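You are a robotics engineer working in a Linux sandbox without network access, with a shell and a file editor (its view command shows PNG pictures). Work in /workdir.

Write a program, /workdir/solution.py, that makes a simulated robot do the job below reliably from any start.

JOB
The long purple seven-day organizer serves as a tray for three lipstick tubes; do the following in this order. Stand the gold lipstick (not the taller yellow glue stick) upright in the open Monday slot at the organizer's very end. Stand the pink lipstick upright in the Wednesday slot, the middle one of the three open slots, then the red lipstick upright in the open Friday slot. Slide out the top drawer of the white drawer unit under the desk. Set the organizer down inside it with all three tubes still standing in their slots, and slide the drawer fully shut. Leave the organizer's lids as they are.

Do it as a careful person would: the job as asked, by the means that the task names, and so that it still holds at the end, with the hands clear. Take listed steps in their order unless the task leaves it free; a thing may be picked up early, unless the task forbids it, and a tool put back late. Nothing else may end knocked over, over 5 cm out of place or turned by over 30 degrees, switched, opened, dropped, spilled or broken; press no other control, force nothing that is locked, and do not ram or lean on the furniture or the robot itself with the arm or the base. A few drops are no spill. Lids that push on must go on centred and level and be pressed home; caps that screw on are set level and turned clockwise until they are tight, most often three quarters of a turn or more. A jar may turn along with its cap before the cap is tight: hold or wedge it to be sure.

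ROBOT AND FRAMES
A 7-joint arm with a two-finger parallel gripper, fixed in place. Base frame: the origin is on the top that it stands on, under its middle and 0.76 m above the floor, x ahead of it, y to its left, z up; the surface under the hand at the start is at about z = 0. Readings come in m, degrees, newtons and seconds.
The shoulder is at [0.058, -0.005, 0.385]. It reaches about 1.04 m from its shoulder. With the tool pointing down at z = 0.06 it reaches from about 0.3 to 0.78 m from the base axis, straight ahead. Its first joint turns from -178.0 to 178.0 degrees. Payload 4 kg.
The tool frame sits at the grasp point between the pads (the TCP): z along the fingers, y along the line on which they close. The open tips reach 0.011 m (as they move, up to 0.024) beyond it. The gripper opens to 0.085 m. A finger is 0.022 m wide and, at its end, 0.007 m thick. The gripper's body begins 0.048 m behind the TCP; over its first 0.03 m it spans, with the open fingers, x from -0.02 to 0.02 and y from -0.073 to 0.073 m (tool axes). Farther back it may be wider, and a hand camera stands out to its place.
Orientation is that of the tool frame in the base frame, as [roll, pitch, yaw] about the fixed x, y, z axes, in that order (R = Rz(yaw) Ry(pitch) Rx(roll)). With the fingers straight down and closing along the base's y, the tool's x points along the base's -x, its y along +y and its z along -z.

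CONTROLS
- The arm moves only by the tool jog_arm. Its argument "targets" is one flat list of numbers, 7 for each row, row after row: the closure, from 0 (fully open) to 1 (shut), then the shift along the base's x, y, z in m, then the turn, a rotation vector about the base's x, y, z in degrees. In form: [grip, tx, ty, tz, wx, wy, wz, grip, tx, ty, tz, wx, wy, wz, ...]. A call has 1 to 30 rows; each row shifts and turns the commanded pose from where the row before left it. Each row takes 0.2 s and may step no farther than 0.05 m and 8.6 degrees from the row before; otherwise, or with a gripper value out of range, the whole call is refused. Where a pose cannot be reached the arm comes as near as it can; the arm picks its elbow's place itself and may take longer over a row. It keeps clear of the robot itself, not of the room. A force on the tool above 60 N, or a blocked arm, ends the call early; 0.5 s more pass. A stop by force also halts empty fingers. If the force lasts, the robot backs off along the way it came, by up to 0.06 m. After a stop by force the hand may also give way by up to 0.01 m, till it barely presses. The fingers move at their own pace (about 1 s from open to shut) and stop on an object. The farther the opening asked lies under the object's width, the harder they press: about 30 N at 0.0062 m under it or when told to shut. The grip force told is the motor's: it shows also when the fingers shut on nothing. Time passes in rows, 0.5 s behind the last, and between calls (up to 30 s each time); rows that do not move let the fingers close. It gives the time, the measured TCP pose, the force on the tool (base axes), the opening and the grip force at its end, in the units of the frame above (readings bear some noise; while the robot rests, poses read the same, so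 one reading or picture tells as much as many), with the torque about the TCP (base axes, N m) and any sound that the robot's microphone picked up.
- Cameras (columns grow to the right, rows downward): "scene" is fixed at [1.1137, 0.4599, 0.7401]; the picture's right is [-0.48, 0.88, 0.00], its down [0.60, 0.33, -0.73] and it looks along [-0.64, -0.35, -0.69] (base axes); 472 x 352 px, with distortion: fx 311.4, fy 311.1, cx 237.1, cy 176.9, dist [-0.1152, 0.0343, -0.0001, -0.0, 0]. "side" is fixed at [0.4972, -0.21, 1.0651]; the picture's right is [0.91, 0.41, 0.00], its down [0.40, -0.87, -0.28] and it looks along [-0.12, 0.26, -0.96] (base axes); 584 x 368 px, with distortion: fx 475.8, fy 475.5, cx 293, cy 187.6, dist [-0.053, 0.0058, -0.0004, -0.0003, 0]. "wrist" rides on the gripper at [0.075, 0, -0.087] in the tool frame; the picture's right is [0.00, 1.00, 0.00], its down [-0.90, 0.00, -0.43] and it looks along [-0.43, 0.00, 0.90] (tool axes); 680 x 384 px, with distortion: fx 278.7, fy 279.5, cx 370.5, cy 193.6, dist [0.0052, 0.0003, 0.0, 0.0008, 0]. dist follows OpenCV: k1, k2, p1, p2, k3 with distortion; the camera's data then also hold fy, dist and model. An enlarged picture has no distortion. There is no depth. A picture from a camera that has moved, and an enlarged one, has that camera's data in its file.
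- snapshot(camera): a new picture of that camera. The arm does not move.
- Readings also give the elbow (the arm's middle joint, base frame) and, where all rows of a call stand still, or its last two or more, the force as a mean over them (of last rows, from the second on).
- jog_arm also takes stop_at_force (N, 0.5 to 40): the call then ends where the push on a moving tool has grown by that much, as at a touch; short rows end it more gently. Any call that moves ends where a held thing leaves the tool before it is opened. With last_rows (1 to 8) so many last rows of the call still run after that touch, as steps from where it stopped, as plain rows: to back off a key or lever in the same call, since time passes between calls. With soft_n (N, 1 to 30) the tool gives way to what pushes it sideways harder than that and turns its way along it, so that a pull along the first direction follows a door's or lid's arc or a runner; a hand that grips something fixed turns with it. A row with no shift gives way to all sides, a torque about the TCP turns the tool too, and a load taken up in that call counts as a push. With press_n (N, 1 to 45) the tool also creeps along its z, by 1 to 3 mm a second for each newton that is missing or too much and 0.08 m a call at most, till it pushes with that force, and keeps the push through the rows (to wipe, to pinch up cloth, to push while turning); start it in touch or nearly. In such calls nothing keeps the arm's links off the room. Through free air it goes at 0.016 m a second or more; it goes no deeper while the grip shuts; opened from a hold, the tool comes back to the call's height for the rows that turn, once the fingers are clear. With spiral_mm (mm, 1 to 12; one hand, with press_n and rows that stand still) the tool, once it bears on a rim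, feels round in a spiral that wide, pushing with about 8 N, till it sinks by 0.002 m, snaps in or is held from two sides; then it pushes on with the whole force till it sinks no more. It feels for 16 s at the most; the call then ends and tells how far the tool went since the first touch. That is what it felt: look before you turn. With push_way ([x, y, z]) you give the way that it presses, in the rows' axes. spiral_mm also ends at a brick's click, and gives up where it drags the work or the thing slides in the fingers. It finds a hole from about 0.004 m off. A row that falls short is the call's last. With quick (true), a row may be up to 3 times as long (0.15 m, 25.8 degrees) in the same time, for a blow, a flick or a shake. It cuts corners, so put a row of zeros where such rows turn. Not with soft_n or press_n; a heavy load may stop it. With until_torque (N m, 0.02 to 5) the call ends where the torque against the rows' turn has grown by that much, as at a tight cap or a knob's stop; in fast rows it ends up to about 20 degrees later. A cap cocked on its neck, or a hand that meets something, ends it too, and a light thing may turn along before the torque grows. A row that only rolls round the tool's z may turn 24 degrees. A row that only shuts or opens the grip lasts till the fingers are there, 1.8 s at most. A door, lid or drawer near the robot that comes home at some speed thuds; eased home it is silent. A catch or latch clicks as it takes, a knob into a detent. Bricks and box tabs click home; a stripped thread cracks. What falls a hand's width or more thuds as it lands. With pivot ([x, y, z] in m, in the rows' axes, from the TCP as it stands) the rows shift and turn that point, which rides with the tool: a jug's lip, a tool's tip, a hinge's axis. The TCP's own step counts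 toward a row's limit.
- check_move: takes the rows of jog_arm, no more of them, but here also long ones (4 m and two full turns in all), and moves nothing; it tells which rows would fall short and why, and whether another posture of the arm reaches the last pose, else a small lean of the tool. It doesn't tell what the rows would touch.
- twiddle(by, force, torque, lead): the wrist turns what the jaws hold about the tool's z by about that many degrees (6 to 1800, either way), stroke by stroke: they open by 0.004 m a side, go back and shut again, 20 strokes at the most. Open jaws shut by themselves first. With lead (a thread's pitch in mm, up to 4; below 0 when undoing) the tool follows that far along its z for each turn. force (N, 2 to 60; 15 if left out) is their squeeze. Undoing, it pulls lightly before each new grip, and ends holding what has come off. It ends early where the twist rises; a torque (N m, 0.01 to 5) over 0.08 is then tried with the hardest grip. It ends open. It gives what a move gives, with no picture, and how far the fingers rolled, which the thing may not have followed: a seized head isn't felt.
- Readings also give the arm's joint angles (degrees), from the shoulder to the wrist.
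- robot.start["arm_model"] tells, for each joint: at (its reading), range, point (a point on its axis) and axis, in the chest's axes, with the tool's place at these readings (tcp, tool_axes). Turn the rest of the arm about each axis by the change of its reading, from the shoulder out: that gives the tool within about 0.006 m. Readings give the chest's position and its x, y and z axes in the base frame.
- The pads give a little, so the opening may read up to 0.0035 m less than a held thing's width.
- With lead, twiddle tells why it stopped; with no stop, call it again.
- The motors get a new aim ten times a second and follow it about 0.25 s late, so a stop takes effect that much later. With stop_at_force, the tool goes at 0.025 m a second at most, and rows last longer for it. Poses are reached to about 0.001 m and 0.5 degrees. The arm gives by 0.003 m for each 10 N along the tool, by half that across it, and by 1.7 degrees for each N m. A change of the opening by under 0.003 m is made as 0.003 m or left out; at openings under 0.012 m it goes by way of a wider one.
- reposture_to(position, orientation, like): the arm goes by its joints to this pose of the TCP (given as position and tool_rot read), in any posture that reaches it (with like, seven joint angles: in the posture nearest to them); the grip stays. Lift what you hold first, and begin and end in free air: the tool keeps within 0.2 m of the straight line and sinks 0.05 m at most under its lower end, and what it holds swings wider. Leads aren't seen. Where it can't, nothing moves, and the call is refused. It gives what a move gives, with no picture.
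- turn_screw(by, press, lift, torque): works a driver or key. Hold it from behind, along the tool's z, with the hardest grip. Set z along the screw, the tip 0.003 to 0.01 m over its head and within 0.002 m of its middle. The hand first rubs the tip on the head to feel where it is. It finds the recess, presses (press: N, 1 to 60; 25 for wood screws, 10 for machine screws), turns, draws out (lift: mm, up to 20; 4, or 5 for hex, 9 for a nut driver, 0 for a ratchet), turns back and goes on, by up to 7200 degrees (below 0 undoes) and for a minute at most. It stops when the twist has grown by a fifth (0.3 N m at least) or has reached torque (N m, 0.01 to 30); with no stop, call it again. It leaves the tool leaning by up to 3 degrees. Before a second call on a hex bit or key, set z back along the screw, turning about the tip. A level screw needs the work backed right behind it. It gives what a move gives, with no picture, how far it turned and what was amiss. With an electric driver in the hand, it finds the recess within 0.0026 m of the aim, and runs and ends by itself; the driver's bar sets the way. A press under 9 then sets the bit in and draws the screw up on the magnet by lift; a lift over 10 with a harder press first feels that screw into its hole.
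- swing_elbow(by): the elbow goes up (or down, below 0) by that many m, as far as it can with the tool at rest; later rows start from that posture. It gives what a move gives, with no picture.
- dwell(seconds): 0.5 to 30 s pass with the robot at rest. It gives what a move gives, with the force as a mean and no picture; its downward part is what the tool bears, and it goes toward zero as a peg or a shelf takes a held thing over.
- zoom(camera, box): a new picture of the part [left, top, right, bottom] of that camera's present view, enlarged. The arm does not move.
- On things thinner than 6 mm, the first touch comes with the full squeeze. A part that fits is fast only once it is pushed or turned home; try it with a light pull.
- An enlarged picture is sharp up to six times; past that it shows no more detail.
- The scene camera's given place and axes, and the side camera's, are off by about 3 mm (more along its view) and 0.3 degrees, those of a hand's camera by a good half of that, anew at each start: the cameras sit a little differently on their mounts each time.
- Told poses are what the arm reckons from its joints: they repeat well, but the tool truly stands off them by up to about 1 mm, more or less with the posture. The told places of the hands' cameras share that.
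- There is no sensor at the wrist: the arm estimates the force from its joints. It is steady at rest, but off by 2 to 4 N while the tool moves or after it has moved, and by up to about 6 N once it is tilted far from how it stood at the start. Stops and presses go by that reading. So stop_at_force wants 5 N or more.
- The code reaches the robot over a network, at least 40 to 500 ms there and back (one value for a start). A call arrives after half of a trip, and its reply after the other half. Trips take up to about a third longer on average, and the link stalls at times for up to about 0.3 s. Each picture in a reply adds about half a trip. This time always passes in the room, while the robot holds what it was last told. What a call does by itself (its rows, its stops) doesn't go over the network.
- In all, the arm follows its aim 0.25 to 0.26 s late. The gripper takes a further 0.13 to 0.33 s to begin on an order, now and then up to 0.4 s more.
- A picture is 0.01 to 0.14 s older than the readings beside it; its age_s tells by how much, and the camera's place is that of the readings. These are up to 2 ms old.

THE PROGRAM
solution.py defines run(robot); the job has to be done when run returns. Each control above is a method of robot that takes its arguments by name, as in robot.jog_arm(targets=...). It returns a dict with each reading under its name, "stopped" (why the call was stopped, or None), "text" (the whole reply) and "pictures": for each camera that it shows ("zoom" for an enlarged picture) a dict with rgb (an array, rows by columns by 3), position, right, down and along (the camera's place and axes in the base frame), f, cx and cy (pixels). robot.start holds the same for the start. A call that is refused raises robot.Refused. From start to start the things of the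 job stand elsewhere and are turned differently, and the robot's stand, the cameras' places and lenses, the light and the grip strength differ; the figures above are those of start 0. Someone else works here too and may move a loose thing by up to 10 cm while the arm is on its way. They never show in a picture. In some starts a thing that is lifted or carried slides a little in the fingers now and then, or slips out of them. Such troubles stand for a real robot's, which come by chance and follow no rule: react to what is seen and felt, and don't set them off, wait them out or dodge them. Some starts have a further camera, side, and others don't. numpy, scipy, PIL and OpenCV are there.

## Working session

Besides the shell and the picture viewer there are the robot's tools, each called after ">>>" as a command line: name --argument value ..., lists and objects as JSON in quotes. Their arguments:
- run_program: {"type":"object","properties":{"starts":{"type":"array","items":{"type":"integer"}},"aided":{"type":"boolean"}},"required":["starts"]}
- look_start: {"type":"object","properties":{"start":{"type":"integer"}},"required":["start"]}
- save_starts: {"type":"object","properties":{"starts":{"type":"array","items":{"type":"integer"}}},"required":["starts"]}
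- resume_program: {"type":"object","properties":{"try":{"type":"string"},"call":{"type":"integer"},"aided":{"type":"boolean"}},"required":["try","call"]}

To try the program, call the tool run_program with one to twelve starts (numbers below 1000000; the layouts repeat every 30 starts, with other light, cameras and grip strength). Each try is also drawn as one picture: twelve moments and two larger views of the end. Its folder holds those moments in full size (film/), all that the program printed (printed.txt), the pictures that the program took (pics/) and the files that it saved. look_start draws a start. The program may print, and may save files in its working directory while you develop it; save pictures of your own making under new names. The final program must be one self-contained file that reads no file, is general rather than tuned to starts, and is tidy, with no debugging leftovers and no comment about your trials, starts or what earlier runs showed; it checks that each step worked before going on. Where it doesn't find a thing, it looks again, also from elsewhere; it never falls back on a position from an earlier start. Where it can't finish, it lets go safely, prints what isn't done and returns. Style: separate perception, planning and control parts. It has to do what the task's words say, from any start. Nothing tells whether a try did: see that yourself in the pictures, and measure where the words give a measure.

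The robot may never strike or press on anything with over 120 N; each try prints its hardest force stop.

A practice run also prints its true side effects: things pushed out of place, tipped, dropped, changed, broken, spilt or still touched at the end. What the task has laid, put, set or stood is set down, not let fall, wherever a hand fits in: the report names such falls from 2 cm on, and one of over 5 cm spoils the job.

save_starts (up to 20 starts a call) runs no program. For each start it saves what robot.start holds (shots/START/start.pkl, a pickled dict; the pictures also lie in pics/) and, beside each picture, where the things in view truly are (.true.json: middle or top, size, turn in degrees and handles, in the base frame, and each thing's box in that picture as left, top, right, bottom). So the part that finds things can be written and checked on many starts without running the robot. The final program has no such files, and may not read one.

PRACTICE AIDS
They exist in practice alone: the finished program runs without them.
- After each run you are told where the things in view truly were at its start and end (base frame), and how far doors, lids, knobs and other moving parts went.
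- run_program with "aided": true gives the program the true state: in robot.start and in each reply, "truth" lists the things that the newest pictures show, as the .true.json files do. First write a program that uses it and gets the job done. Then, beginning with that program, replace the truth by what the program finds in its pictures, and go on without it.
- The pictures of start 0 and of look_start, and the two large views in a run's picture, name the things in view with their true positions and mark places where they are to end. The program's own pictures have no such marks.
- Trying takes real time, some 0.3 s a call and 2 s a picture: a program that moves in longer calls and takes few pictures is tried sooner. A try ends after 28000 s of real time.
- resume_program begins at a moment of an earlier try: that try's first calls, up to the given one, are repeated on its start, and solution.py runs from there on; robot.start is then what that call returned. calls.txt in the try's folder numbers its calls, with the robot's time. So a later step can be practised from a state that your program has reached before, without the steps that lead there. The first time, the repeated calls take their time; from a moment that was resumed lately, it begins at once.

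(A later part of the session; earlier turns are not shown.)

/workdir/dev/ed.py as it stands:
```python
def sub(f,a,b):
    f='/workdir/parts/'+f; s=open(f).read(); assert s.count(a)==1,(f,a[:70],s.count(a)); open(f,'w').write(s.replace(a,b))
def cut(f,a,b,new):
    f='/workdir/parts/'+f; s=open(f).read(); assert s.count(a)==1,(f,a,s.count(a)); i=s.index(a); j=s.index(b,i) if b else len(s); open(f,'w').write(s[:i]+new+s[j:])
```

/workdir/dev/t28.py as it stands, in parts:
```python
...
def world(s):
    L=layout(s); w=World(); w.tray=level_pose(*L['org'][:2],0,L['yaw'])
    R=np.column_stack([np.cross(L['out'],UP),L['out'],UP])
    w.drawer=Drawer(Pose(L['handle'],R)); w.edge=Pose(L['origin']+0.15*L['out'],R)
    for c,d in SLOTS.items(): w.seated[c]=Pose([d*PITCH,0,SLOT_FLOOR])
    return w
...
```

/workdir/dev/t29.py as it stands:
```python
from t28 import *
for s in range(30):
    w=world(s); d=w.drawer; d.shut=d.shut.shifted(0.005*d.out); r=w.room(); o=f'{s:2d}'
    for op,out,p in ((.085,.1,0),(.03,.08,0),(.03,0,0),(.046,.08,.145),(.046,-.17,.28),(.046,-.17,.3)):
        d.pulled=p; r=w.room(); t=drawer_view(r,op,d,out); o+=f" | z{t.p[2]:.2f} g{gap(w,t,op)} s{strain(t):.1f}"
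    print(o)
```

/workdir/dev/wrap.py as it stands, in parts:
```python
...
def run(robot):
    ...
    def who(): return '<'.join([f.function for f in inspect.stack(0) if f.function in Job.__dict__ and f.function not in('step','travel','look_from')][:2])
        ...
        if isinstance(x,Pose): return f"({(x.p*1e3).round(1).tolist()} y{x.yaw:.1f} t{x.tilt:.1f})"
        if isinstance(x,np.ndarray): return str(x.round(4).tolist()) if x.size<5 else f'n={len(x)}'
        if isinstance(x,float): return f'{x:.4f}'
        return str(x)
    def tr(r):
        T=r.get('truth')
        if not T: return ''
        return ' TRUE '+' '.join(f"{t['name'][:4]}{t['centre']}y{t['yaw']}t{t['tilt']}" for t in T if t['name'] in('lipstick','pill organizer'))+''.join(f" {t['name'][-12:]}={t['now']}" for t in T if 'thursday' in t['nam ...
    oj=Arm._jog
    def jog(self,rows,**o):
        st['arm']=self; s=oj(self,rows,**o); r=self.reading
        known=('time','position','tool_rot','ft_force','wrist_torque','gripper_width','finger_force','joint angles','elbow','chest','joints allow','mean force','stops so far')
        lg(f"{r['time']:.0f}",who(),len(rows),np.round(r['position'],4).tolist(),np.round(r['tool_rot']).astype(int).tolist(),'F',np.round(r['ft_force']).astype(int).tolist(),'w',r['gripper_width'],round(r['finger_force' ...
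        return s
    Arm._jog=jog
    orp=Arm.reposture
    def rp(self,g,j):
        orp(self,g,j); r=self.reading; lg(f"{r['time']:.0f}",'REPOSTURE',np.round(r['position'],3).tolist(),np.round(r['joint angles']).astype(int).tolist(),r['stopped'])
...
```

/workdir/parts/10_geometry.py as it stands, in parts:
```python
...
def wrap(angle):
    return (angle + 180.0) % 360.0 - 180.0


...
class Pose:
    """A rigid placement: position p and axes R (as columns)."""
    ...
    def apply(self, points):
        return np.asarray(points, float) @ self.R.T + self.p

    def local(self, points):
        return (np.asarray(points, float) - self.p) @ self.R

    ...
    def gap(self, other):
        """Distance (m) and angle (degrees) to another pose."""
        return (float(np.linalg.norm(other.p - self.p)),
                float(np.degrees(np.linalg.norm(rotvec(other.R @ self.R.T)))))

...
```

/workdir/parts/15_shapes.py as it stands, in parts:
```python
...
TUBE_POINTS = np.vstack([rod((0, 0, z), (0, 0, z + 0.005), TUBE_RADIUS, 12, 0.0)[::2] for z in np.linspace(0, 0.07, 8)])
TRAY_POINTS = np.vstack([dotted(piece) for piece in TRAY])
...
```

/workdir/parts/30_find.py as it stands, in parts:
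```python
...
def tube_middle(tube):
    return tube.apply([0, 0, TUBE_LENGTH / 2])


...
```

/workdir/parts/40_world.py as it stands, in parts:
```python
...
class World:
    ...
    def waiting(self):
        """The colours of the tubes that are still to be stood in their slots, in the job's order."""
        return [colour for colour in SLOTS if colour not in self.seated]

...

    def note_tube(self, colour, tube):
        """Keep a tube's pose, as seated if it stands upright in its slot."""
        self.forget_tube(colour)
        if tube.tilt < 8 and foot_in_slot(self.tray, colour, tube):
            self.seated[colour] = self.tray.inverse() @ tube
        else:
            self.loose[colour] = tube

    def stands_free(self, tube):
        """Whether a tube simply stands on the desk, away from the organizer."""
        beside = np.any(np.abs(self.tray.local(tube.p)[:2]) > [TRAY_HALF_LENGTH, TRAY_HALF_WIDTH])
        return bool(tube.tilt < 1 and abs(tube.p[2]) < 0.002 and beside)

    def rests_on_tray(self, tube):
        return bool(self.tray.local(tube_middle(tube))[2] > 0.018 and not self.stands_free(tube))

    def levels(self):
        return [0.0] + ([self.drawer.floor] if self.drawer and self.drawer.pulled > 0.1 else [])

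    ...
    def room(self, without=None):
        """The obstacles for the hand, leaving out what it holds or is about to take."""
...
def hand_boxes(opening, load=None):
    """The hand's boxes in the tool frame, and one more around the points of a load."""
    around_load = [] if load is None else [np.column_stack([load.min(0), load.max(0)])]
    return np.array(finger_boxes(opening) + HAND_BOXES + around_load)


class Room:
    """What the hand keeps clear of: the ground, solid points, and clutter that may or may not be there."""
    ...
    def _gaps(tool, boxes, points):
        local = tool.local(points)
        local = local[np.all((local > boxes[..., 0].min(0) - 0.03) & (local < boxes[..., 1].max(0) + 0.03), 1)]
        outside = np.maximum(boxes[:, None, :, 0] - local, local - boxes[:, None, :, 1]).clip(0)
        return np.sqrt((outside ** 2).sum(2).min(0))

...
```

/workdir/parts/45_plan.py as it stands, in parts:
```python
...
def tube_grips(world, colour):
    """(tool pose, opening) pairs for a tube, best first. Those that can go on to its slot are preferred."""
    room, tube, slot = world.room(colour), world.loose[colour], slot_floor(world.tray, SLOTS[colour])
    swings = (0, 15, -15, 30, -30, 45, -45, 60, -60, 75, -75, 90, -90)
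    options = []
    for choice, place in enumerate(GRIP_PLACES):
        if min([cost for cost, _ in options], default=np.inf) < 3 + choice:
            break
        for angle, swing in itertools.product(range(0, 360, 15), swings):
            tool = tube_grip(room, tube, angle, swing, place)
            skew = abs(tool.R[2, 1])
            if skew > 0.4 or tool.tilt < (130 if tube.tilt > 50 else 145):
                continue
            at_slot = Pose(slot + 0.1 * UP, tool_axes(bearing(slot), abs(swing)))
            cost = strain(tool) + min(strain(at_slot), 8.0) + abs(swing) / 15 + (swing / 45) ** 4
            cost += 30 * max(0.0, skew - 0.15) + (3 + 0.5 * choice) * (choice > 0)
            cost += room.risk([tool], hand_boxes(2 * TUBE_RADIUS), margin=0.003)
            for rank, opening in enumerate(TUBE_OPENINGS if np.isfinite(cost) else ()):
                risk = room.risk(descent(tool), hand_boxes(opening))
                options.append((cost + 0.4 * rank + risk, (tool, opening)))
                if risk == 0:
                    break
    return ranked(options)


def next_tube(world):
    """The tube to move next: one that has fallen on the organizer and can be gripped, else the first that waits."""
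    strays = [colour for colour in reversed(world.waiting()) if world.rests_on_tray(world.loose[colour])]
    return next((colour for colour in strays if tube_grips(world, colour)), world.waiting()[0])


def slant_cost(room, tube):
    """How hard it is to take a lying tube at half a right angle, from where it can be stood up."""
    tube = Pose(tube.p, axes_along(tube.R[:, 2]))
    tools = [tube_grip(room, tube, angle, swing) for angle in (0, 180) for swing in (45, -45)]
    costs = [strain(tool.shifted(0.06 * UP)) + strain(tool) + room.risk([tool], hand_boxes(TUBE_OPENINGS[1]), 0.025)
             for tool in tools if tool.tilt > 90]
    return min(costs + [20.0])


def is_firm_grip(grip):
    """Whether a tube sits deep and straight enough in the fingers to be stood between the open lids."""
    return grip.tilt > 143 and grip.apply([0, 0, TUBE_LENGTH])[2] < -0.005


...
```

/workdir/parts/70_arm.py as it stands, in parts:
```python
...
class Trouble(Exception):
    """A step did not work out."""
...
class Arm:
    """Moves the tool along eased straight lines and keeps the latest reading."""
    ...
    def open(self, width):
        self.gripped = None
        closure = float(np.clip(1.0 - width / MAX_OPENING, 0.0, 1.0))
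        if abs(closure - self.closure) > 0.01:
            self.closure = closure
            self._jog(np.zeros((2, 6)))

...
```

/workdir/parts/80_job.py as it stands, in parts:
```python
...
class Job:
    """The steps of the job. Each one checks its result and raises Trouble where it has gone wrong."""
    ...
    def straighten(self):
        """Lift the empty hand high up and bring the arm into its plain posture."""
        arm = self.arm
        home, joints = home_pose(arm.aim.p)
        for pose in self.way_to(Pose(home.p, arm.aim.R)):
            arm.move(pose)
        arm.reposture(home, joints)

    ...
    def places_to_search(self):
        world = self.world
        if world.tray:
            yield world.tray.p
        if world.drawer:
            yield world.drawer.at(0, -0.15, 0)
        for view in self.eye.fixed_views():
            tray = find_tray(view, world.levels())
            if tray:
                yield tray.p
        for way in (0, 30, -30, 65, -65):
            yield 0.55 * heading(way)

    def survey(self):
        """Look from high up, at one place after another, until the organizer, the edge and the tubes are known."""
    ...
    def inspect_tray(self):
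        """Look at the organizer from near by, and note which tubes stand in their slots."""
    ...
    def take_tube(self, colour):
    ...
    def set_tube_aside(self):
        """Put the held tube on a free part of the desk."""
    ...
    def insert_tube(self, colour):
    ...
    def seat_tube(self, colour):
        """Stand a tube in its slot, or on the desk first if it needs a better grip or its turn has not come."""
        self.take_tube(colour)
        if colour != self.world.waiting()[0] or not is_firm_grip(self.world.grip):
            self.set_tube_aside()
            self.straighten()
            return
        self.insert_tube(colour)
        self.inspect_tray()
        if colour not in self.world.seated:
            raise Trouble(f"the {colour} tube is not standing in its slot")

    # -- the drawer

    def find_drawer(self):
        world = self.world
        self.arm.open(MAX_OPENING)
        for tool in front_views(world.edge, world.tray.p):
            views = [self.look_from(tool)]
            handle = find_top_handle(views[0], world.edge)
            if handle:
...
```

```bash
cd /workdir/dev; sed -i "s#f='/workdir/parts/'+f;#f='/workdir/parts/'+f.removesuffix('.py')+'.py';#" ed.py; python3 e5.py; python3 t29.py; cat fault.py f1.py starts.py; cat ev.py
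```

```text
 0 | z0.03 g30 s0.0 | z0.03 g30 s0.0 | z0.07 g30 s0.0 | z0.03 g30 s0.0 | z0.03 g30 s0.0 | z0.03 g30 s0.0
 1 | z0.05 g30 s0.0 | z0.05 g29 s0.0 | z0.13 g30 s0.0 | z0.03 g30 s0.0 | z0.03 g30 s0.0 | z0.03 g30 s0.0
 2 | z0.03 g30 s0.0 | z0.03 g30 s0.0 | z0.11 g30 s0.0 | z0.03 g30 s0.0 | z0.03 g30 s0.0 | z0.03 g30 s0.0
 3 | z0.03 g30 s0.0 | z0.03 g30 s0.0 | z0.09 g28 s0.0 | z0.03 g30 s0.0 | z0.03 g30 s0.0 | z0.03 g30 s0.0
 4 | z0.03 g30 s0.0 | z0.03 g30 s0.0 | z0.03 g30 s0.0 | z0.03 g30 s0.0 | z0.03 g30 s0.0 | z0.03 g30 s0.0
 5 | z0.03 g30 s0.0 | z0.03 g30 s0.0 | z0.09 g30 s0.0 | z0.03 g30 s0.0 | z0.03 g30 s0.0 | z0.03 g30 s0.0
 6 | z0.03 g30 s0.0 | z0.03 g30 s0.0 | z0.03 g30 s0.0 | z0.03 g30 s0.0 | z0.03 g30 s0.0 | z0.03 g30 s0.0
 7 | z0.03 g30 s0.0 | z0.03 g30 s0.0 | z0.09 g30 s0.0 | z0.03 g30 s0.0 | z0.03 g30 s0.0 | z0.03 g30 s0.0
 8 | z0.03 g30 s0.0 | z0.03 g30 s0.0 | z0.09 g29 s0.0 | z0.03 g30 s0.0 | z0.03 g30 s0.0 | z0.03 g30 s0.0
 9 | z0.03 g30 s0.0 | z0.03 g30 s0.0 | z0.03 g30 s0.0 | z0.03 g30 s0.0 | z0.03 g30 s0.0 | z0.03 g30 s0.0
10 | z0.03 g30 s0.0 | z0.03 g30 s0.0 | z0.05 g30 s0.0 | z0.03 g30 s0.0 | z0.03 g30 s0.0 | z0.03 g30 s0.0
11 | z0.03 g30 s0.0 | z0.03 g30 s0.0 | z0.07 g30 s0.0 | z0.03 g30 s0.0 | z0.03 g30 s0.0 | z0.03 g30 s0.0
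12 | z0.03 g29 s0.0 | z0.03 g28 s0.0 | z0.11 g29 s0.0 | z0.03 g30 s0.0 | z0.03 g30 s0.0 | z0.03 g30 s0.0
13 | z0.03 g30 s0.0 | z0.03 g30 s0.0 | z0.07 g30 s0.0 | z0.03 g30 s0.0 | z0.03 g30 s0.0 | z0.03 g30 s0.0
14 | z0.05 g30 s0.0 | z0.03 g26 s0.0 | z0.13 g30 s0.0 | z0.03 g30 s0.0 | z0.03 g30 s0.0 | z0.03 g30 s0.0
15 | z0.03 g30 s0.0 | z0.03 g30 s0.0 | z0.09 g30 s0.0 | z0.03 g30 s0.0 | z0.03 g30 s0.0 | z0.03 g30 s0.0
16 | z0.03 g30 s0.0 | z0.03 g30 s0.0 | z0.07 g30 s0.0 | z0.03 g30 s0.0 | z0.03 g30 s0.0 | z0.03 g30 s0.0
17 | z0.03 g29 s0.0 | z0.03 g29 s0.0 | z0.11 g30 s0.0 | z0.03 g30 s0.0 | z0.03 g30 s0.0 | z0.03 g30 s0.0
18 | z0.05 g30 s0.0 | z0.05 g30 s0.0 | z0.11 g29 s0.0 | z0.03 g30 s0.0 | z0.03 g30 s0.0 | z0.03 g30 s0.0
19 | z0.03 g30 s0.0 | z0.03 g30 s0.0 | z0.05 g27 s0.0 | z0.03 g30 s0.0 | z0.03 g30 s0.0 | z0.03 g30 s0.0
20 | z0.03 g30 s0.0 | z0.03 g30 s0.0 | z0.03 g30 s0.0 | z0.03 g30 s0.0 | z0.03 g30 s0.0 | z0.03 g30 s0.0
21 | z0.03 g30 s0.0 | z0.03 g30 s0.0 | z0.09 g30 s0.0 | z0.03 g30 s0.0 | z0.03 g30 s0.0 | z0.03 g30 s0.0
22 | z0.05 g27 s0.0 | z0.05 g27 s0.0 | z0.13 g30 s0.0 | z0.03 g30 s0.0 | z0.03 g30 s0.0 | z0.03 g30 s0.0
23 | z0.05 g29 s0.0 | z0.05 g30 s0.0 | z0.13 g30 s0.0 | z0.03 g30 s0.0 | z0.03 g30 s0.0 | z0.03 g30 s0.0
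24 | z0.03 g30 s0.0 | z0.03 g30 s0.0 | z0.09 g30 s0.0 | z0.03 g30 s0.0 | z0.03 g30 s0.0 | z0.03 g30 s0.0
25 | z0.03 g30 s0.0 | z0.03 g30 s0.0 | z0.05 g30 s0.0 | z0.03 g30 s0.0 | z0.03 g30 s0.0 | z0.03 g30 s0.0
26 | z0.07 g30 s0.0 | z0.07 g30 s0.0 | z0.11 g25 s0.0 | z0.03 g30 s0.0 | z0.03 g30 s0.0 | z0.03 g30 s0.0
27 | z0.03 g30 s0.0 | z0.03 g30 s0.0 | z0.09 g28 s0.0 | z0.03 g30 s0.0 | z0.03 g30 s0.0 | z0.03 g30 s0.0
28 | z0.03 g30 s0.0 | z0.03 g30 s0.0 | z0.03 g30 s0.0 | z0.03 g30 s0.0 | z0.03 g30 s0.0 | z0.03 g30 s0.0
29 | z0.03 g30 s0.0 | z0.03 g30 s0.0 | z0.03 g30 s0.0 | z0.03 g30 s0.0 | z0.03 g30 s0.0 | z0.03 g30 s0.0
_run0=run
def run(robot):
    import inspect
    p=np.array(robot.start['position']); key=min(START_AT,key=lambda k:np.linalg.norm(p-START_AT[k]))
    faults=list(FAULTS.get(key,[])) if np.linalg.norm(p-START_AT[key])<0.002 else []
    st={}; counts={}
    oi=Job.__init__
    def init(self,r): oi(self,r); st['job']=self
    Job.__init__=init
    def drop(job,way=0,tilt=0,up=0.0,shift=0.0,catch=True):
        arm=job.arm; c=arm.closure; here=arm.pose
        there=Pose(here.p+up*UP+shift*heading(way),turn(heading(way+90),tilt)@here.R if tilt else here.R)
        def rows(a,b,cl):
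            r=rows_through([a.toward(b,s) for s in np.linspace(0,1,7)]); return [float(v) for x in r for v in (cl,*x)]
        if tilt or up or shift: robot.jog_arm(targets=rows(here,there,c))
        o=max(0.0,1-(arm.width+0.014)/MAX_OPENING)
        robot.jog_arm(targets=[o,0,0,0,0,0,0]*3)
        top=here.shifted(0.04*UP)
        robot.jog_arm(targets=rows(there,top,o))
        arm.reading=robot.jog_arm(targets=[c,0,0,0,0,0,0]*2); arm.aim=arm.pose
        arm.check_hold()
    def move(job,what,dx,dy,dyaw=0):
        w=job.world
        if what=='tray': w.tray=Pose(w.tray.p+[dx,dy,0],turn(UP,dyaw)@w.tray.R)
        else: w.loose[what]=w.loose[what].shifted([dx,dy,0])
    def slide(job,along,swing):
        w=job.world; pads=np.array([0,0,0.008])
        g=Pose(pads,turn([0,1,0],swing))@w.grip.shifted(-pads); w.grip=g.shifted(along*g.R[:,2])
    def regrip(job,lifted,up):
        arm=job.arm; c=arm.closure; o=max(0.0,1-(arm.width+0.012)/MAX_OPENING)
        def z(cl,d): return [float(v) for _ in range(6) for v in (cl,0,0,d/6,0,0,0)]
        robot.jog_arm(targets=z(c,-lifted)); robot.jog_arm(targets=z(o,0)[:14]); robot.jog_arm(targets=z(o,up)); robot.jog_arm(targets=z(c,0)[:14])
        arm.reading=robot.jog_arm(targets=z(c,lifted-up)); arm.aim=arm.pose
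    def stop(job): raise KeyError('stop here')
    acts=dict(drop=drop,move=move,slide=slide,regrip=regrip,stop=stop)
    otd=Arm.touch_down
    def td(self,d): fire('>touch_down'); return otd(self,d)
    Arm.touch_down=td
    def fire(tag):
        job=st['job']; w=job.world
        tag=(tag,w.held or (w.waiting()+['tray'])[0]); counts[tag]=counts.get(tag,0)+1
        for f in list(faults):
            if f[0]==tag+(counts[tag],):
                faults.remove(f); print('FAULT',f); acts[f[1]](job,*f[2:])
    og=Arm.go
    def go(self,*a,**k):
        og(self,*a,**k)
        names=[f.function for f in inspect.stack(0)[1:4]]
        fire(names[0] if names[0]!='travel' else 'travel<'+(names[1] if names[1]!='look_from' else names[2]))
    Arm.go=go
    for n in ('take_tube','insert_tube','take_tray','open_drawer','set_tray_down','calibrate'):
        def mk(n,f):
            def g(self,*a): fire('>'+n); return f(self,*a)
            return g
        setattr(Job,n,mk(n,getattr(Job,n)))
    _run0(robot)
    if faults: print('UNUSED',faults)
def STOP(c): return (('>take_tube',c,1) if c!='tray' else ('>open_drawer',c,1),'stop')
FAULTS={
 6:[(('hover_over_slot','pink',1),'drop',90,25),STOP('tray')],
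 11:[(('travel<hover_over_slot','red',3),'drop',180,15),STOP('tray')],
 14:[(('travel<hover_over_slot','pink',3),'drop',0,8),STOP('tray')],
 15:[(('travel<hover_over_slot','gold',3),'drop',90,8),STOP('pink')],
 17:[(('hover_over_slot','red',1),'drop',200,10),STOP('tray')],
}
START_AT={0: [0.4453, 0.1096, 0.3584], 1: [0.5032, -0.2013, 0.3219], 2: [0.4864, -0.2427, 0.3063], 3: [0.5211, -0.1576, 0.2855], 4: [0.5277, -0.1294, 0.3499], 5: [0.5389, 0.2055, 0.2869], 6: [0.4568, 0.166, 0.2934], 7: [0.4886, -0.2397, 0.3119], 8: [0.2557, 0.3551, 0.3208], 9: [0.5267, 0.1338, 0.3462], 10: [0.5367, -0.0856, 0.2646], 11: [0.4916, 0.0962, 0.3302], 12: [0.5424, -0.032, 0.2807], 13: [0.4505, 0.0922, 0.3606], 14: [0.2992, 0.2965, 0.2579], 15: [0.5886, 0.069, 0.2577], 16: [0.4379, 0.321, 0.275], 17: [0.4489, 0.1, 0.3605], 18: [0.4621, -0.2444, 0.2594], 19: [0.5409, 0.1907, 0.2663], 20: [0.5367, 0.0898, 0.3356], 21: [0.5103, 0.1862, 0.3307], 22: [0.5108, -0.1844, 0.2759], 23: [0.5385, 0.0715, 0.255], 24: [0.2936, 0.4142, 0.2579], 25: [0.4657, 0.3024, 0.3313], 26: [0.5251, 0.0802, 0.3301], 27: [0.4766, -0.262, 0.3606], 28: [0.498, -0.2168, 0.3132], 29: [0.4644, 0.2818, 0.3471]}
import sys,re,glob,numpy as np
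for f in sorted(glob.glob(f'/workdir/runs/{sys.argv[1]}*/log.txt')):
    L=open(f).read().split('\n'); out=[]; last=None; tool=None; hs=[]
    for i,l in enumerate(L,1):
        m=re.search(r'find_tray +\(\[(.*?)\] y(\S+)',l)
        if m:
            p=np.array(eval(m.group(1)))
            if last is not None and np.linalg.norm(p-last)>6 and p[2]>-50: out.append(f'{i}:tray moved {np.linalg.norm(p-last):.0f}')
            last=p
        m=re.match(r'\d+ \S* ?\d+ \[(.*?)\]',l)
        if m: tool=np.array(eval(m.group(1)))*1e3
        m=re.search(r"held_tube \['(\w+)'\] \(\[(.*?)\] y\S+ t(\S+)\)",l)
        if m: hs.append(f"{m.group(1)[0]}{tool[2]-eval(m.group(2))[2]:.0f}/{float(m.group(3)):.0f}")
        m=re.search(r"held_tray +\(\[(.*?)\] y\S+ t(\S+)\)",l)
        if m: hs.append(f"T{tool[2]-eval(m.group(1))[2]:.0f}/{float(m.group(2)):.0f}")
        if '##' in l or 'unreach' in l or re.search(r'(find_tray|find_tube|follow_tube|drawer_travel|handle).*None',l): out.append(f'{i}:'+l.strip()[:60])
        if 'lid_angle' in l and '0.0000' not in l: out.append(l.strip())
    print(f.split('/')[-2],' '.join(hs),out)
```

```bash
cd /workdir/dev; cat > e6.py <<'E'
from ed import *
cut('45_plan','def next_tube(world):','def slant_cost','''def next_tube(world):
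    """The tube to move next. One that has fallen on the organizer goes first, or a seated one that hems it in."""
    strays, tubes = world.strays(), world.tubes()
    if not strays:
        return world.waiting()[0]
    neighbours = sorted(world.seated, key=lambda colour: tubes[colour].gap(tubes[strays[0]])[0])
    return next((colour for colour in strays + neighbours if tube_grips(world, colour)), strays[0])


''')
sub('45_plan','world.room(colour), world.loose[colour], slot_floor','world.room(colour), world.tubes()[colour], slot_floor')
cut('40_world','    def rests_on_tray','    def levels','''    def strays(self):
        """The colours of the loose tubes that rest on the organizer."""
        return [colour for colour, tube in self.loose.items()
                if self.tray.local(tube_middle(tube))[2] > 0.018 and not self.stands_free(tube)]

''')
sub('40_world','''    def note_tube(self''','''    def unseat(self, colour):
        self.loose[colour] = self.tubes()[colour]
        self.seated.pop(colour, None)

    def note_tube(self''')
cut('80_job','''        self.take_tube(colour)
        if colour !=''','    # -- the drawer','''        world = self.world
        world.unseat(colour)
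        self.take_tube(colour)
        if world.strays() or colour != world.waiting()[0] or not is_firm_grip(world.grip):
            self.set_tube_aside()
            self.straighten()
            return
        self.insert_tube(colour)
        self.inspect_tray()
        if colour not in world.seated:
            raise Trouble(f"the {colour} tube is not standing in its slot")

''')
E
python3 e6.py; python3 - <<'E'
s=open('/workdir/dev/wrap.py').read()
s=s.replace("""        st['arm']=self; s=oj(self,rows,**o); r=self.reading
""","""        near=''
        try:
            w=st['job'].world
            if w.tray is not None and w.held!='tray':
                P=np.vstack([w.tray.apply(TRAY_POINTS)]+[t.apply(TUBE_POINTS) for t in w.tubes().values()]); q=self.aim; g=1; c=0
                for x in rows:
                    q=Pose(q.p+x[:3],Rotation.from_rotvec(np.radians(x[3:])).as_matrix()@q.R); B=hand_boxes(self.width)
                    g=min(g,Room._gaps(q,B,P).min(initial=1)); c=max(c,int((Room._gaps(q,B,w.clutter)<0.003).sum()))
                if g<0.012: near=f' NEAR{g*1e3:.0f}'
                if c>2: near+=f' CLUT{c}'
        except Exception as e: near=' ERR'+str(e)
        st['arm']=self; s=oj(self,rows,**o); r=self.reading
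""").replace("""who(),len(rows),""","""who()+near.replace(' ','_'),len(rows),""").replace("""    oj=Arm._jog
""","""    oi=Job.__init__
    def init(self,r): oi(self,r); st['job']=self
    Job.__init__=init
    oj=Arm._jog
""")
open('/workdir/dev/wrap.py','w').write(s)
E
cd ..; cat build.sh; ./build.sh dev/starts.py dev/f1.py dev/wrap.py dev/fault.py; python3 -c "import solution"; for r in runs/026_*; do echo $r; cat $r/printed.txt | cut -c1-150 | uniq -c; done
```

```text
#!/bin/bash
# build.sh [dev main]  -> solution.py
cd /workdir
python3 - "$@" <<'P'
import sys,glob
files=sorted(glob.glob('parts/*.py'))+sys.argv[1:]
open('solution.py','w').write('\n\n\n'.join(open(f).read().strip('\n') for f in files)+'\n')
P
python3 -m py_compile solution.py && wc -l solution.py
1880 solution.py
runs/026_start11
      1 FAULT (('travel<hover_over_slot', 'red', 3), 'drop', 180, 15)
      1 Trouble: the fingers have lost what they held
     10 Trouble: there is no clear way to the red tube
      1 Not done: standing the red tube in its slot, putting the organizer in the drawer, shutting the drawer on it.
      1 UNUSED [(('>open_drawer', 'tray', 1), 'stop')]
runs/026_start14
      1 FAULT (('>open_drawer', 'tray', 1), 'stop')
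      1 STOPPED
      1 UNUSED [(('travel<hover_over_slot', 'pink', 3), 'drop', 0, 8)]
runs/026_start15
      1 FAULT (('>take_tube', 'pink', 1), 'stop')
      1 STOPPED
      1 UNUSED [(('travel<hover_over_slot', 'gold', 3), 'drop', 90, 8)]
runs/026_start17
      1 FAULT (('hover_over_slot', 'red', 1), 'drop', 200, 10)
      1 Trouble: the fingers have lost what they held
      1 FAULT (('>open_drawer', 'tray', 1), 'stop')
      1 STOPPED
runs/026_start6
      1 FAULT (('hover_over_slot', 'pink', 1), 'drop', 90, 25)
      1 FAULT (('>open_drawer', 'tray', 1), 'stop')
      1 STOPPED
```

```bash
cd /workdir/dev; python3 - <<'E'
s=open('fault.py').read()
s=s.replace("        arm=job.arm; c=arm.closure; here=arm.pose\n","        arm=job.arm; c=arm.closure; here=arm.pose\n        if isinstance(way,str): way=job.world.tray.yaw+float(way)\n")
open('fault.py','w').write(s)
E
cat > f1.py <<'E'
def STOP(c): return (('>take_tube',c,1) if c!='tray' else ('>open_drawer',c,1),'stop')
FAULTS={
 11:[(('travel<hover_over_slot','red',3),'drop',180,15),STOP('tray')],
 18:[(('insert_tube','pink',1),'drop','90',20,-0.008,0.012),STOP('tray')],
 27:[(('insert_tube','red',1),'drop','90',20,-0.008,0.012),STOP('tray')],
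 16:[(('insert_tube','red',1),'drop','180',22,-0.004,0.014),STOP('tray')],
}
E
cd ..; ./build.sh dev/starts.py dev/f1.py dev/wrap.py dev/fault.py
```

```text
1880 solution.py
```

>>> run_program --starts '[26,11,18,27,16]' --aided true

```text
start 26: the program ran to its end; ended at 348 s after 210 calls; force stops 0; side effects: none; picture: runs/028_start26/film.png
truly, at the start (base frame, m): lipstick middle [0.44, -0.05, 0.033], turned 0.0 degrees; pill organizer Monday cell top [0.534, 0.115, 0.004], turned -30.0 degrees; lipstick middle [0.6, -0.06, 0.033], turned 0.0 degrees; pill organizer Wednesday cell top [0.587, 0.084, 0.004], turned -30.0 degrees; lipstick middle [0.42, 0.04, 0.033], turned 0.0 degrees; pill organizer Friday cell top [0.641, 0.052, 0.004], turned -30.0 degrees; desk top drawer middle [0.715, -0.13, -0.171], slid to 0.0 (shut 0.0, open 0.447); pill organizer middle [0.614, 0.068, 0.01], turned -30.0 degrees; pill organizer monday lid middle [0.551, 0.144, 0.039], turned to 125.0 degrees (shut 0.0, open 125.0); lipstick cap middle [0.42, 0.04, 0.052], turned 0.0 degrees; pill organizer wednesday lid middle [0.604, 0.113, 0.039], turned to 125.0 degrees (shut 0.0, open 125.0); pill organizer tuesday lid middle [0.559, 0.097, 0.022], turned to -0.0 degrees (shut 0.0, open 125.0); lipstick cap middle [0.44, -0.05, 0.052], turned 0.0 degrees; lipstick cap middle [0.6, -0.06, 0.052], turned 0.0 degrees; pill organizer friday lid middle [0.658, 0.082, 0.039], turned to 125.0 degrees (shut 0.0, open 125.0); pill organizer thursday lid middle [0.612, 0.065, 0.022], turned to -0.0 degrees (shut 0.0, open 125.0)
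truly, at the end (base frame, m): lipstick middle [0.521, -0.03, -0.169], turned 91.0 degrees; lipstick middle [0.646, -0.029, -0.169], turned 91.0 degrees; desk top drawer middle [0.715, -0.13, -0.171], slid to 0.0 (shut 0.0, open 0.447); pill organizer middle [0.615, -0.031, -0.196], turned 0.0 degrees; pill organizer wednesday lid middle [0.584, 0.003, -0.167], turned to 125.0 degrees (shut 0.0, open 125.0); pill organizer monday lid middle [0.522, 0.002, -0.167], turned to 125.0 degrees (shut 0.0, open 125.0); pill organizer friday lid middle [0.646, 0.003, -0.167], turned to 125.0 degrees (shut 0.0, open 125.0); lipstick cap middle [0.584, -0.031, -0.151], turned 91.0 degrees; lipstick cap middle [0.521, -0.03, -0.151], turned 91.0 degrees; lipstick cap middle [0.646, -0.029, -0.151], turned 91.0 degrees; eraser middle [0.82, 0.01, 0.006], turned -150.0 degrees; crumpled paper middle [0.869, 0.076, 0.023], turned 40.0 degrees; pill organizer tuesday lid middle [0.553, -0.034, -0.184], turned to -0.0 degrees (shut 0.0, open 125.0); pill organizer thursday lid middle [0.615, -0.034, -0.184], turned to -0.0 degrees (shut 0.0, open 125.0); pill organizer saturday lid middle [0.677, -0.034, -0.184], turned to -0.0 degrees (shut 0.0, open 125.0); pill organizer sunday lid middle [0.708, -0.033, -0.184], turned to -0.0 degrees (shut 0.0, open 125.0)
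truly, parts that move: desk top drawer slides from 0 (shut) to 447 (open) mm: 0 at the start, 0 to 300.7 on the way, 0 at the end; pill organizer monday lid turns from 0 (shut) to 125 (open) degrees: 125 at the start, 125 to 125 on the way, 125 at the end; pill organizer wednesday lid turns from 0 (shut) to 125 (open) degrees: 125 at the start, 125 to 125 on the way, 125 at the end; pill organizer tuesday lid turns from 0 (shut) to 125 (open) degrees: -0 at the start, -0 to -0 on the way, -0 at the end; pill organizer friday lid turns from 0 (shut) to 125 (open) degrees: 125 at the start, 125 to 125 on the way, 125 at the end; pill organizer thursday lid turns from 0 (shut) to 125 (open) degrees: -0 at the start, -0 to -0 on the way, -0 at the end; badge press lever turns from 0 (shut) to 21 (open) degrees: -0 at the start, -0 to -0 on the way, -0 at the end; seal embosser lever turns from 0 (shut) to 7 (open) degrees: -0 at the start, -0 to -0 on the way, -0 at the end
The job is done.

start 11: the program ran to its end; ended at 333 s after 204 calls; force stops 0; side effects: none; picture: runs/028_start11/film.png
truly, at the start (base frame, m): lipstick middle [0.44, -0.05, 0.033], turned 0.0 degrees; pill organizer Monday cell top [0.546, 0.04, 0.004], turned -15.0 degrees; lipstick middle [0.6, -0.06, 0.033], turned 0.0 degrees; pill organizer Wednesday cell top [0.606, 0.023, 0.004], turned -15.0 degrees; lipstick middle [0.42, 0.04, 0.033], turned 0.0 degrees; pill organizer Friday cell top [0.666, 0.007, 0.004], turned -15.0 degrees; desk top drawer middle [0.715, -0.13, -0.171], slid to 0.0 (shut 0.0, open 0.447); pill organizer middle [0.636, 0.015, 0.01], turned -15.0 degrees; lipstick cap middle [0.42, 0.04, 0.052], turned 0.0 degrees; pill organizer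 monday lid middle [0.555, 0.072, 0.039], turned to 125.0 degrees (shut 0.0, open 125.0); lipstick cap middle [0.44, -0.05, 0.052], turned 0.0 degrees; pill organizer wednesday lid middle [0.615, 0.056, 0.039], turned to 125.0 degrees (shut 0.0, open 125.0); pill organizer tuesday lid middle [0.575, 0.028, 0.022], turned to -0.0 degrees (shut 0.0, open 125.0); lipstick cap middle [0.6, -0.06, 0.052], turned 0.0 degrees; pill organizer friday lid middle [0.675, 0.04, 0.039], turned to 125.0 degrees (shut 0.0, open 125.0); pill organizer thursday lid middle [0.635, 0.012, 0.022], turned to -0.0 degrees (shut 0.0, open 125.0)
truly, at the end (base frame, m): lipstick middle [0.546, 0.041, 0.037], turned 75.0 degrees; pill organizer Monday cell top [0.546, 0.04, 0.004], turned -15.0 degrees; lipstick middle [0.607, 0.025, 0.037], turned 75.0 degrees; pill organizer Wednesday cell top [0.606, 0.024, 0.004], turned -15.0 degrees; lipstick middle [0.666, 0.008, 0.037], turned -135.0 degrees; pill organizer Friday cell top [0.666, 0.008, 0.004], turned -15.0 degrees; desk top drawer middle [0.715, -0.13, -0.171], slid to 0.0 (shut 0.0, open 0.447); pill organizer middle [0.636, 0.016, 0.01], turned -15.0 degrees; lipstick cap middle [0.607, 0.025, 0.056], turned 75.0 degrees; lipstick cap middle [0.666, 0.008, 0.056], turned -135.0 degrees; pill organizer wednesday lid middle [0.615, 0.057, 0.039], turned to 125.0 degrees (shut 0.0, open 125.0); pill organizer friday lid middle [0.675, 0.04, 0.039], turned to 125.0 degrees (shut 0.0, open 125.0); pill organizer thursday lid middle [0.635, 0.013, 0.022], turned to -0.0 degrees (shut 0.0, open 125.0); lipstick cap middle [0.546, 0.041, 0.056], turned 75.0 degrees; pill organizer tuesday lid middle [0.575, 0.029, 0.022], turned to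 -0.0 degrees (shut 0.0, open 125.0); pill organizer saturday lid middle [0.695, -0.003, 0.022], turned to -0.0 degrees (shut 0.0, open 125.0)
truly, parts that move: desk top drawer slides from 0 (shut) to 447 (open) mm: 0 at the start, 0 to 0 on the way, 0 at the end; pill organizer monday lid turns from 0 (shut) to 125 (open) degrees: 125 at the start, 125 to 125 on the way, 125 at the end; pill organizer wednesday lid turns from 0 (shut) to 125 (open) degrees: 125 at the start, 125 to 125 on the way, 125 at the end; pill organizer tuesday lid turns from 0 (shut) to 125 (open) degrees: -0 at the start, -0 to -0 on the way, -0 at the end; pill organizer friday lid turns from 0 (shut) to 125 (open) degrees: 125 at the start, 125 to 125 on the way, 125 at the end; pill organizer thursday lid turns from 0 (shut) to 125 (open) degrees: -0 at the start, -0 to -0 on the way, -0 at the end; badge press lever turns from 0 (shut) to 21 (open) degrees: -0 at the start, -0 to -0 on the way, -0 at the end; seal embosser lever turns from 0 (shut) to 7 (open) degrees: -0 at the start, -0 to -0 on the way, -0 at the end
FAULT (('travel<hover_over_slot', 'red', 3), 'drop', 180, 15)
Trouble: the fingers have lost what they held
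Trouble: the hand did not get to [ 0.432 -0.047  0.152]: it fell short
FAULT (('>open_drawer', 'tray', 1), 'stop')
STOPPED

start 18: the program ran to its end; ended at 348 s after 209 calls; force stops 0; side effects: lipstick tipped; picture: runs/028_start18/film.png
truly, at the start (base frame, m): lipstick middle [0.44, -0.05, 0.033], turned 0.0 degrees; pill organizer Monday cell top [0.498, 0.108, 0.004], turned -13.0 degrees; lipstick middle [0.6, -0.06, 0.033], turned 0.0 degrees; pill organizer Wednesday cell top [0.558, 0.093, 0.004], turned -13.0 degrees; lipstick middle [0.42, 0.04, 0.033], turned 0.0 degrees; pill organizer Friday cell top [0.618, 0.079, 0.004], turned -13.0 degrees; desk top drawer middle [0.715, -0.13, -0.171], slid to 0.0 (shut 0.0, open 0.447); pill organizer middle [0.588, 0.086, 0.01], turned -13.0 degrees; badge press lever middle [0.38, -0.207, 0.117], turned to -0.0 degrees (shut 0.0, open 21.0); seal embosser lever middle [0.53, -0.168, 0.046], turned to -0.0 degrees (shut 0.0, open 7.0); badge press middle [0.38, -0.25, 0.07], turned 180.0 degrees; seal embosser middle [0.53, -0.19, 0.02], turned 180.0 degrees; heat press start button middle [0.575, -0.338, 0.017], slid to -0.0 (shut 0.0, open 0.002); lipstick cap middle [0.44, -0.05, 0.052], turned 0.0 degrees; silver ring middle [0.42, -0.365, 0.004], turned -180.0 degrees; jewelry cleaner start button middle [0.325, -0.406, 0.042], slid to -0.0 (shut 0.0, open 0.002)
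truly, at the end (base frame, m): lipstick middle [0.528, -0.011, 0.033], turned 1.0 degrees; pill organizer Monday cell top [0.498, 0.108, 0.004], turned -13.0 degrees; lipstick middle [0.562, 0.108, 0.036], turned 77.0 degrees; pill organizer Wednesday cell top [0.558, 0.093, 0.004], turned -13.0 degrees; lipstick middle [0.42, 0.04, 0.033], turned 0.0 degrees; pill organizer Friday cell top [0.618, 0.079, 0.004], turned -13.0 degrees; desk top drawer middle [0.715, -0.13, -0.171], slid to 0.0 (shut 0.0, open 0.447); pill organizer middle [0.588, 0.086, 0.01], turned -13.0 degrees; lipstick cap middle [0.565, 0.118, 0.051], turned 77.0 degrees; pill organizer friday lid middle [0.626, 0.112, 0.039], turned to 125.0 degrees (shut 0.0, open 125.0); pill organizer wednesday lid middle [0.566, 0.126, 0.039], turned to 125.0 degrees (shut 0.0, open 125.0); pill organizer thursday lid middle [0.587, 0.083, 0.022], turned to -0.0 degrees (shut 0.0, open 125.0); lipstick cap middle [0.528, -0.011, 0.052], turned 1.0 degrees; pill organizer saturday lid middle [0.648, 0.069, 0.022], turned to -0.0 degrees (shut 0.0, open 125.0); pill organizer tuesday lid middle [0.527, 0.098, 0.022], turned to -0.0 degrees (shut 0.0, open 125.0); pill organizer monday lid middle [0.505, 0.141, 0.039], turned to 125.0 degrees (shut 0.0, open 125.0)
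truly, parts that move: desk top drawer slides from 0 (shut) to 447 (open) mm: 0 at the start, 0 to 0 on the way, 0 at the end; badge press lever turns from 0 (shut) to 21 (open) degrees: -0 at the start, -0 to -0 on the way, -0 at the end; seal embosser lever turns from 0 (shut) to 7 (open) degrees: -0 at the start, -0 to -0 on the way, -0 at the end; heat press start button slides from 0 (shut) to 2 (open) mm: -0 at the start, -0 to -0 on the way, -0 at the end; jewelry cleaner start button slides from 0 (shut) to 2 (open) mm: -0 at the start, -0 to -0 on the way, -0 at the end; jewelry cleaner lid turns from 0 (shut) to 105 (open) degrees: -0 at the start, -0 to -0 on the way, -0 at the end; pill organizer monday lid turns from 0 (shut) to 125 (open) degrees: 125 at the start, 125 to 125 on the way, 125 at the end; pill organizer wednesday lid turns from 0 (shut) to 125 (open) degrees: 125 at the start, 125 to 125 on the way, 125 at the end
FAULT (('insert_tube', 'pink', 1), 'drop', '90', 20, -0.008, 0.012)
Trouble: the fingers have lost what they held
Trouble: there is no clear way to the pink tube
Trouble: there is no clear way to the pink tube
Trouble: there is no clear way to the pink tube
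Trouble: there is no clear way to the pink tube
Trouble: there is no clear way to the pink tube
Trouble: there is no clear way to the pink tube
Trouble: there is no clear way to the pink tube
Trouble: there is no clear way to the pink tube
Trouble: there is no clear way to the pink tube
Trouble: there is no clear way to the pink tube
Not done: standing the gold tube in its slot, standing the pink tube in its slot, standing the red tube in its slot, putting the organizer in the drawer, shutting the drawer on it.
UNUSED [(('>open_drawer', 'tray', 1), 'stop')]

start 27: the program ran to its end; ended at 166 s after 108 calls; force stops 0; side effects: none; picture: runs/028_start27/film.png
truly, at the start (base frame, m): lipstick middle [0.44, -0.05, 0.033], turned 0.0 degrees; pill organizer Monday cell top [0.637, 0.047, 0.004], turned 156.0 degrees; lipstick middle [0.6, -0.06, 0.033], turned 0.0 degrees; pill organizer Wednesday cell top [0.58, 0.072, 0.004], turned 156.0 degrees; lipstick middle [0.42, 0.04, 0.033], turned 0.0 degrees; pill organizer Friday cell top [0.524, 0.098, 0.004], turned 156.0 degrees; desk top drawer middle [0.715, -0.13, -0.171], slid to 0.0 (shut 0.0, open 0.447); pill organizer middle [0.552, 0.085, 0.01], turned 156.0 degrees; badge press lever middle [0.38, -0.207, 0.117], turned to -0.0 degrees (shut 0.0, open 21.0); seal embosser lever middle [0.53, -0.168, 0.046], turned to -0.0 degrees (shut 0.0, open 7.0); badge press middle [0.38, -0.25, 0.07], turned 180.0 degrees; seal embosser middle [0.53, -0.19, 0.02], turned 180.0 degrees; jewelry cleaner lid middle [0.359, -0.48, 0.094], turned to -0.0 degrees (shut 0.0, open 105.0); heat press start button middle [0.575, -0.338, 0.017], slid to -0.0 (shut 0.0, open 0.002); lipstick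 cap middle [0.44, -0.05, 0.052], turned 0.0 degrees; silver ring middle [0.42, -0.365, 0.004], turned -180.0 degrees
truly, at the end (base frame, m): lipstick middle [0.638, 0.047, 0.037], turned 60.0 degrees; pill organizer Monday cell top [0.637, 0.047, 0.004], turned 156.0 degrees; lipstick middle [0.581, 0.073, 0.037], turned 60.0 degrees; pill organizer Wednesday cell top [0.58, 0.072, 0.004], turned 156.0 degrees; lipstick middle [0.525, 0.093, 0.037], turned 63.0 degrees; pill organizer Friday cell top [0.524, 0.098, 0.004], turned 156.0 degrees; desk top drawer middle [0.715, -0.13, -0.171], slid to 0.0 (shut 0.0, open 0.447); pill organizer middle [0.552, 0.085, 0.01], turned 156.0 degrees; lipstick cap middle [0.525, 0.093, 0.056], turned 63.0 degrees; lipstick cap middle [0.581, 0.073, 0.056], turned 60.0 degrees; pill organizer friday lid middle [0.51, 0.067, 0.039], turned to 125.0 degrees (shut 0.0, open 125.0); pill organizer wednesday lid middle [0.566, 0.041, 0.039], turned to 125.0 degrees (shut 0.0, open 125.0); pill organizer thursday lid middle [0.553, 0.088, 0.022], turned to -0.0 degrees (shut 0.0, open 125.0); lipstick cap middle [0.638, 0.047, 0.056], turned 60.0 degrees; pill organizer saturday lid middle [0.497, 0.113, 0.022], turned to -0.0 degrees (shut 0.0, open 125.0); pill organizer tuesday lid middle [0.61, 0.062, 0.022], turned to -0.0 degrees (shut 0.0, open 125.0)
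truly, parts that move: desk top drawer slides from 0 (shut) to 447 (open) mm: 0 at the start, 0 to 0 on the way, 0 at the end; badge press lever turns from 0 (shut) to 21 (open) degrees: -0 at the start, -0 to -0 on the way, -0 at the end; seal embosser lever turns from 0 (shut) to 7 (open) degrees: -0 at the start, -0 to -0 on the way, -0 at the end; jewelry cleaner lid turns from 0 (shut) to 105 (open) degrees: -0 at the start, -0 to -0 on the way, -0 at the end; heat press start button slides from 0 (shut) to 2 (open) mm: -0 at the start, -0 to -0 on the way, -0 at the end; jewelry cleaner start button slides from 0 (shut) to 2 (open) mm: -0 at the start, -0 to -0 on the way, -0 at the end; pill organizer friday lid turns from 0 (shut) to 125 (open) degrees: 125 at the start, 125 to 125 on the way, 125 at the end; pill organizer sunday lid turns from 0 (shut) to 125 (open) degrees: -0 at the start, -0 to -0 on the way, -0 at the end
FAULT (('insert_tube', 'red', 1), 'drop', '90', 20, -0.008, 0.012)
Trouble: the fingers have lost what they held
FAULT (('>open_drawer', 'tray', 1), 'stop')
STOPPED

start 16: the program ran to its end; ended at 168 s after 119 calls; force stops 0; side effects: none; picture: runs/028_start16/film.png
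truly, at the start (base frame, m): lipstick middle [0.39, -0.05, 0.033], turned 0.0 degrees; pill organizer Monday cell top [0.575, 0.099, 0.004], turned -148.0 degrees; lipstick middle [0.55, -0.06, 0.033], turned 0.0 degrees; pill organizer Wednesday cell top [0.522, 0.066, 0.004], turned -148.0 degrees; lipstick middle [0.37, 0.04, 0.033], turned 0.0 degrees; pill organizer Friday cell top [0.47, 0.034, 0.004], turned -148.0 degrees; desk top drawer middle [0.665, -0.13, -0.171], slid to 0.0 (shut 0.0, open 0.447); pill organizer middle [0.496, 0.05, 0.01], turned -148.0 degrees; pill organizer tuesday lid middle [0.547, 0.085, 0.022], turned to -0.0 degrees (shut 0.0, open 125.0); lipstick cap middle [0.37, 0.04, 0.052], turned 0.0 degrees; pill organizer thursday lid middle [0.494, 0.053, 0.022], turned to -0.0 degrees (shut 0.0, open 125.0); pill organizer monday lid middle [0.593, 0.07, 0.039], turned to 125.0 degrees (shut 0.0, open 125.0); pill organizer wednesday lid middle [0.54, 0.037, 0.039], turned to 125.0 degrees (shut 0.0, open 125.0); pill organizer saturday lid middle [0.442, 0.02, 0.022], turned to -0.0 degrees (shut 0.0, open 125.0); pill organizer friday lid middle [0.487, 0.005, 0.039], turned to 125.0 degrees (shut 0.0, open 125.0); pill organizer sunday lid middle [0.415, 0.004, 0.022], turned to -0.0 degrees (shut 0.0, open 125.0)
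truly, at the end (base frame, m): lipstick middle [0.576, 0.098, 0.037], turned -60.0 degrees; pill organizer Monday cell top [0.575, 0.099, 0.004], turned -148.0 degrees; lipstick middle [0.526, 0.067, 0.037], turned -60.0 degrees; pill organizer Wednesday cell top [0.522, 0.066, 0.004], turned -148.0 degrees; lipstick middle [0.473, 0.034, 0.037], turned -60.0 degrees; pill organizer Friday cell top [0.47, 0.034, 0.004], turned -148.0 degrees; desk top drawer middle [0.665, -0.13, -0.171], slid to 0.0 (shut 0.0, open 0.447); pill organizer middle [0.496, 0.05, 0.01], turned -148.0 degrees; lipstick cap middle [0.473, 0.034, 0.056], turned -60.0 degrees; lipstick cap middle [0.526, 0.067, 0.056], turned -60.0 degrees; pill organizer wednesday lid middle [0.54, 0.037, 0.039], turned to 125.0 degrees (shut 0.0, open 125.0); pill organizer friday lid middle [0.487, 0.005, 0.039], turned to 125.0 degrees (shut 0.0, open 125.0); pill organizer thursday lid middle [0.494, 0.053, 0.022], turned to -0.0 degrees (shut 0.0, open 125.0); lipstick cap middle [0.576, 0.098, 0.056], turned -60.0 degrees; pill organizer tuesday lid middle [0.547, 0.085, 0.022], turned to -0.0 degrees (shut 0.0, open 125.0); pill organizer saturday lid middle [0.442, 0.02, 0.022], turned to -0.0 degrees (shut 0.0, open 125.0)
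truly, parts that move: desk top drawer slides from 0 (shut) to 447 (open) mm: 0 at the start, 0 to 0 on the way, 0 at the end; pill organizer tuesday lid turns from 0 (shut) to 125 (open) degrees: -0 at the start, -0 to -0 on the way, -0 at the end; pill organizer thursday lid turns from 0 (shut) to 125 (open) degrees: -0 at the start, -0 to -0 on the way, -0 at the end; pill organizer monday lid turns from 0 (shut) to 125 (open) degrees: 125 at the start, 125 to 125 on the way, 125 at the end; pill organizer wednesday lid turns from 0 (shut) to 125 (open) degrees: 125 at the start, 125 to 125 on the way, 125 at the end; pill organizer saturday lid turns from 0 (shut) to 125 (open) degrees: -0 at the start, -0 to -0 on the way, -0 at the end; pill organizer friday lid turns from 0 (shut) to 125 (open) degrees: 125 at the start, 125 to 125 on the way, 125 at the end; pill organizer sunday lid turns from 0 (shut) to 125 (open) degrees: -0 at the start, -0 to -0 on the way, -0 at the end
FAULT (('insert_tube', 'red', 1), 'drop', '180', 22, -0.004, 0.014)
FAULT (('>open_drawer', 'tray', 1), 'stop')
STOPPED
```

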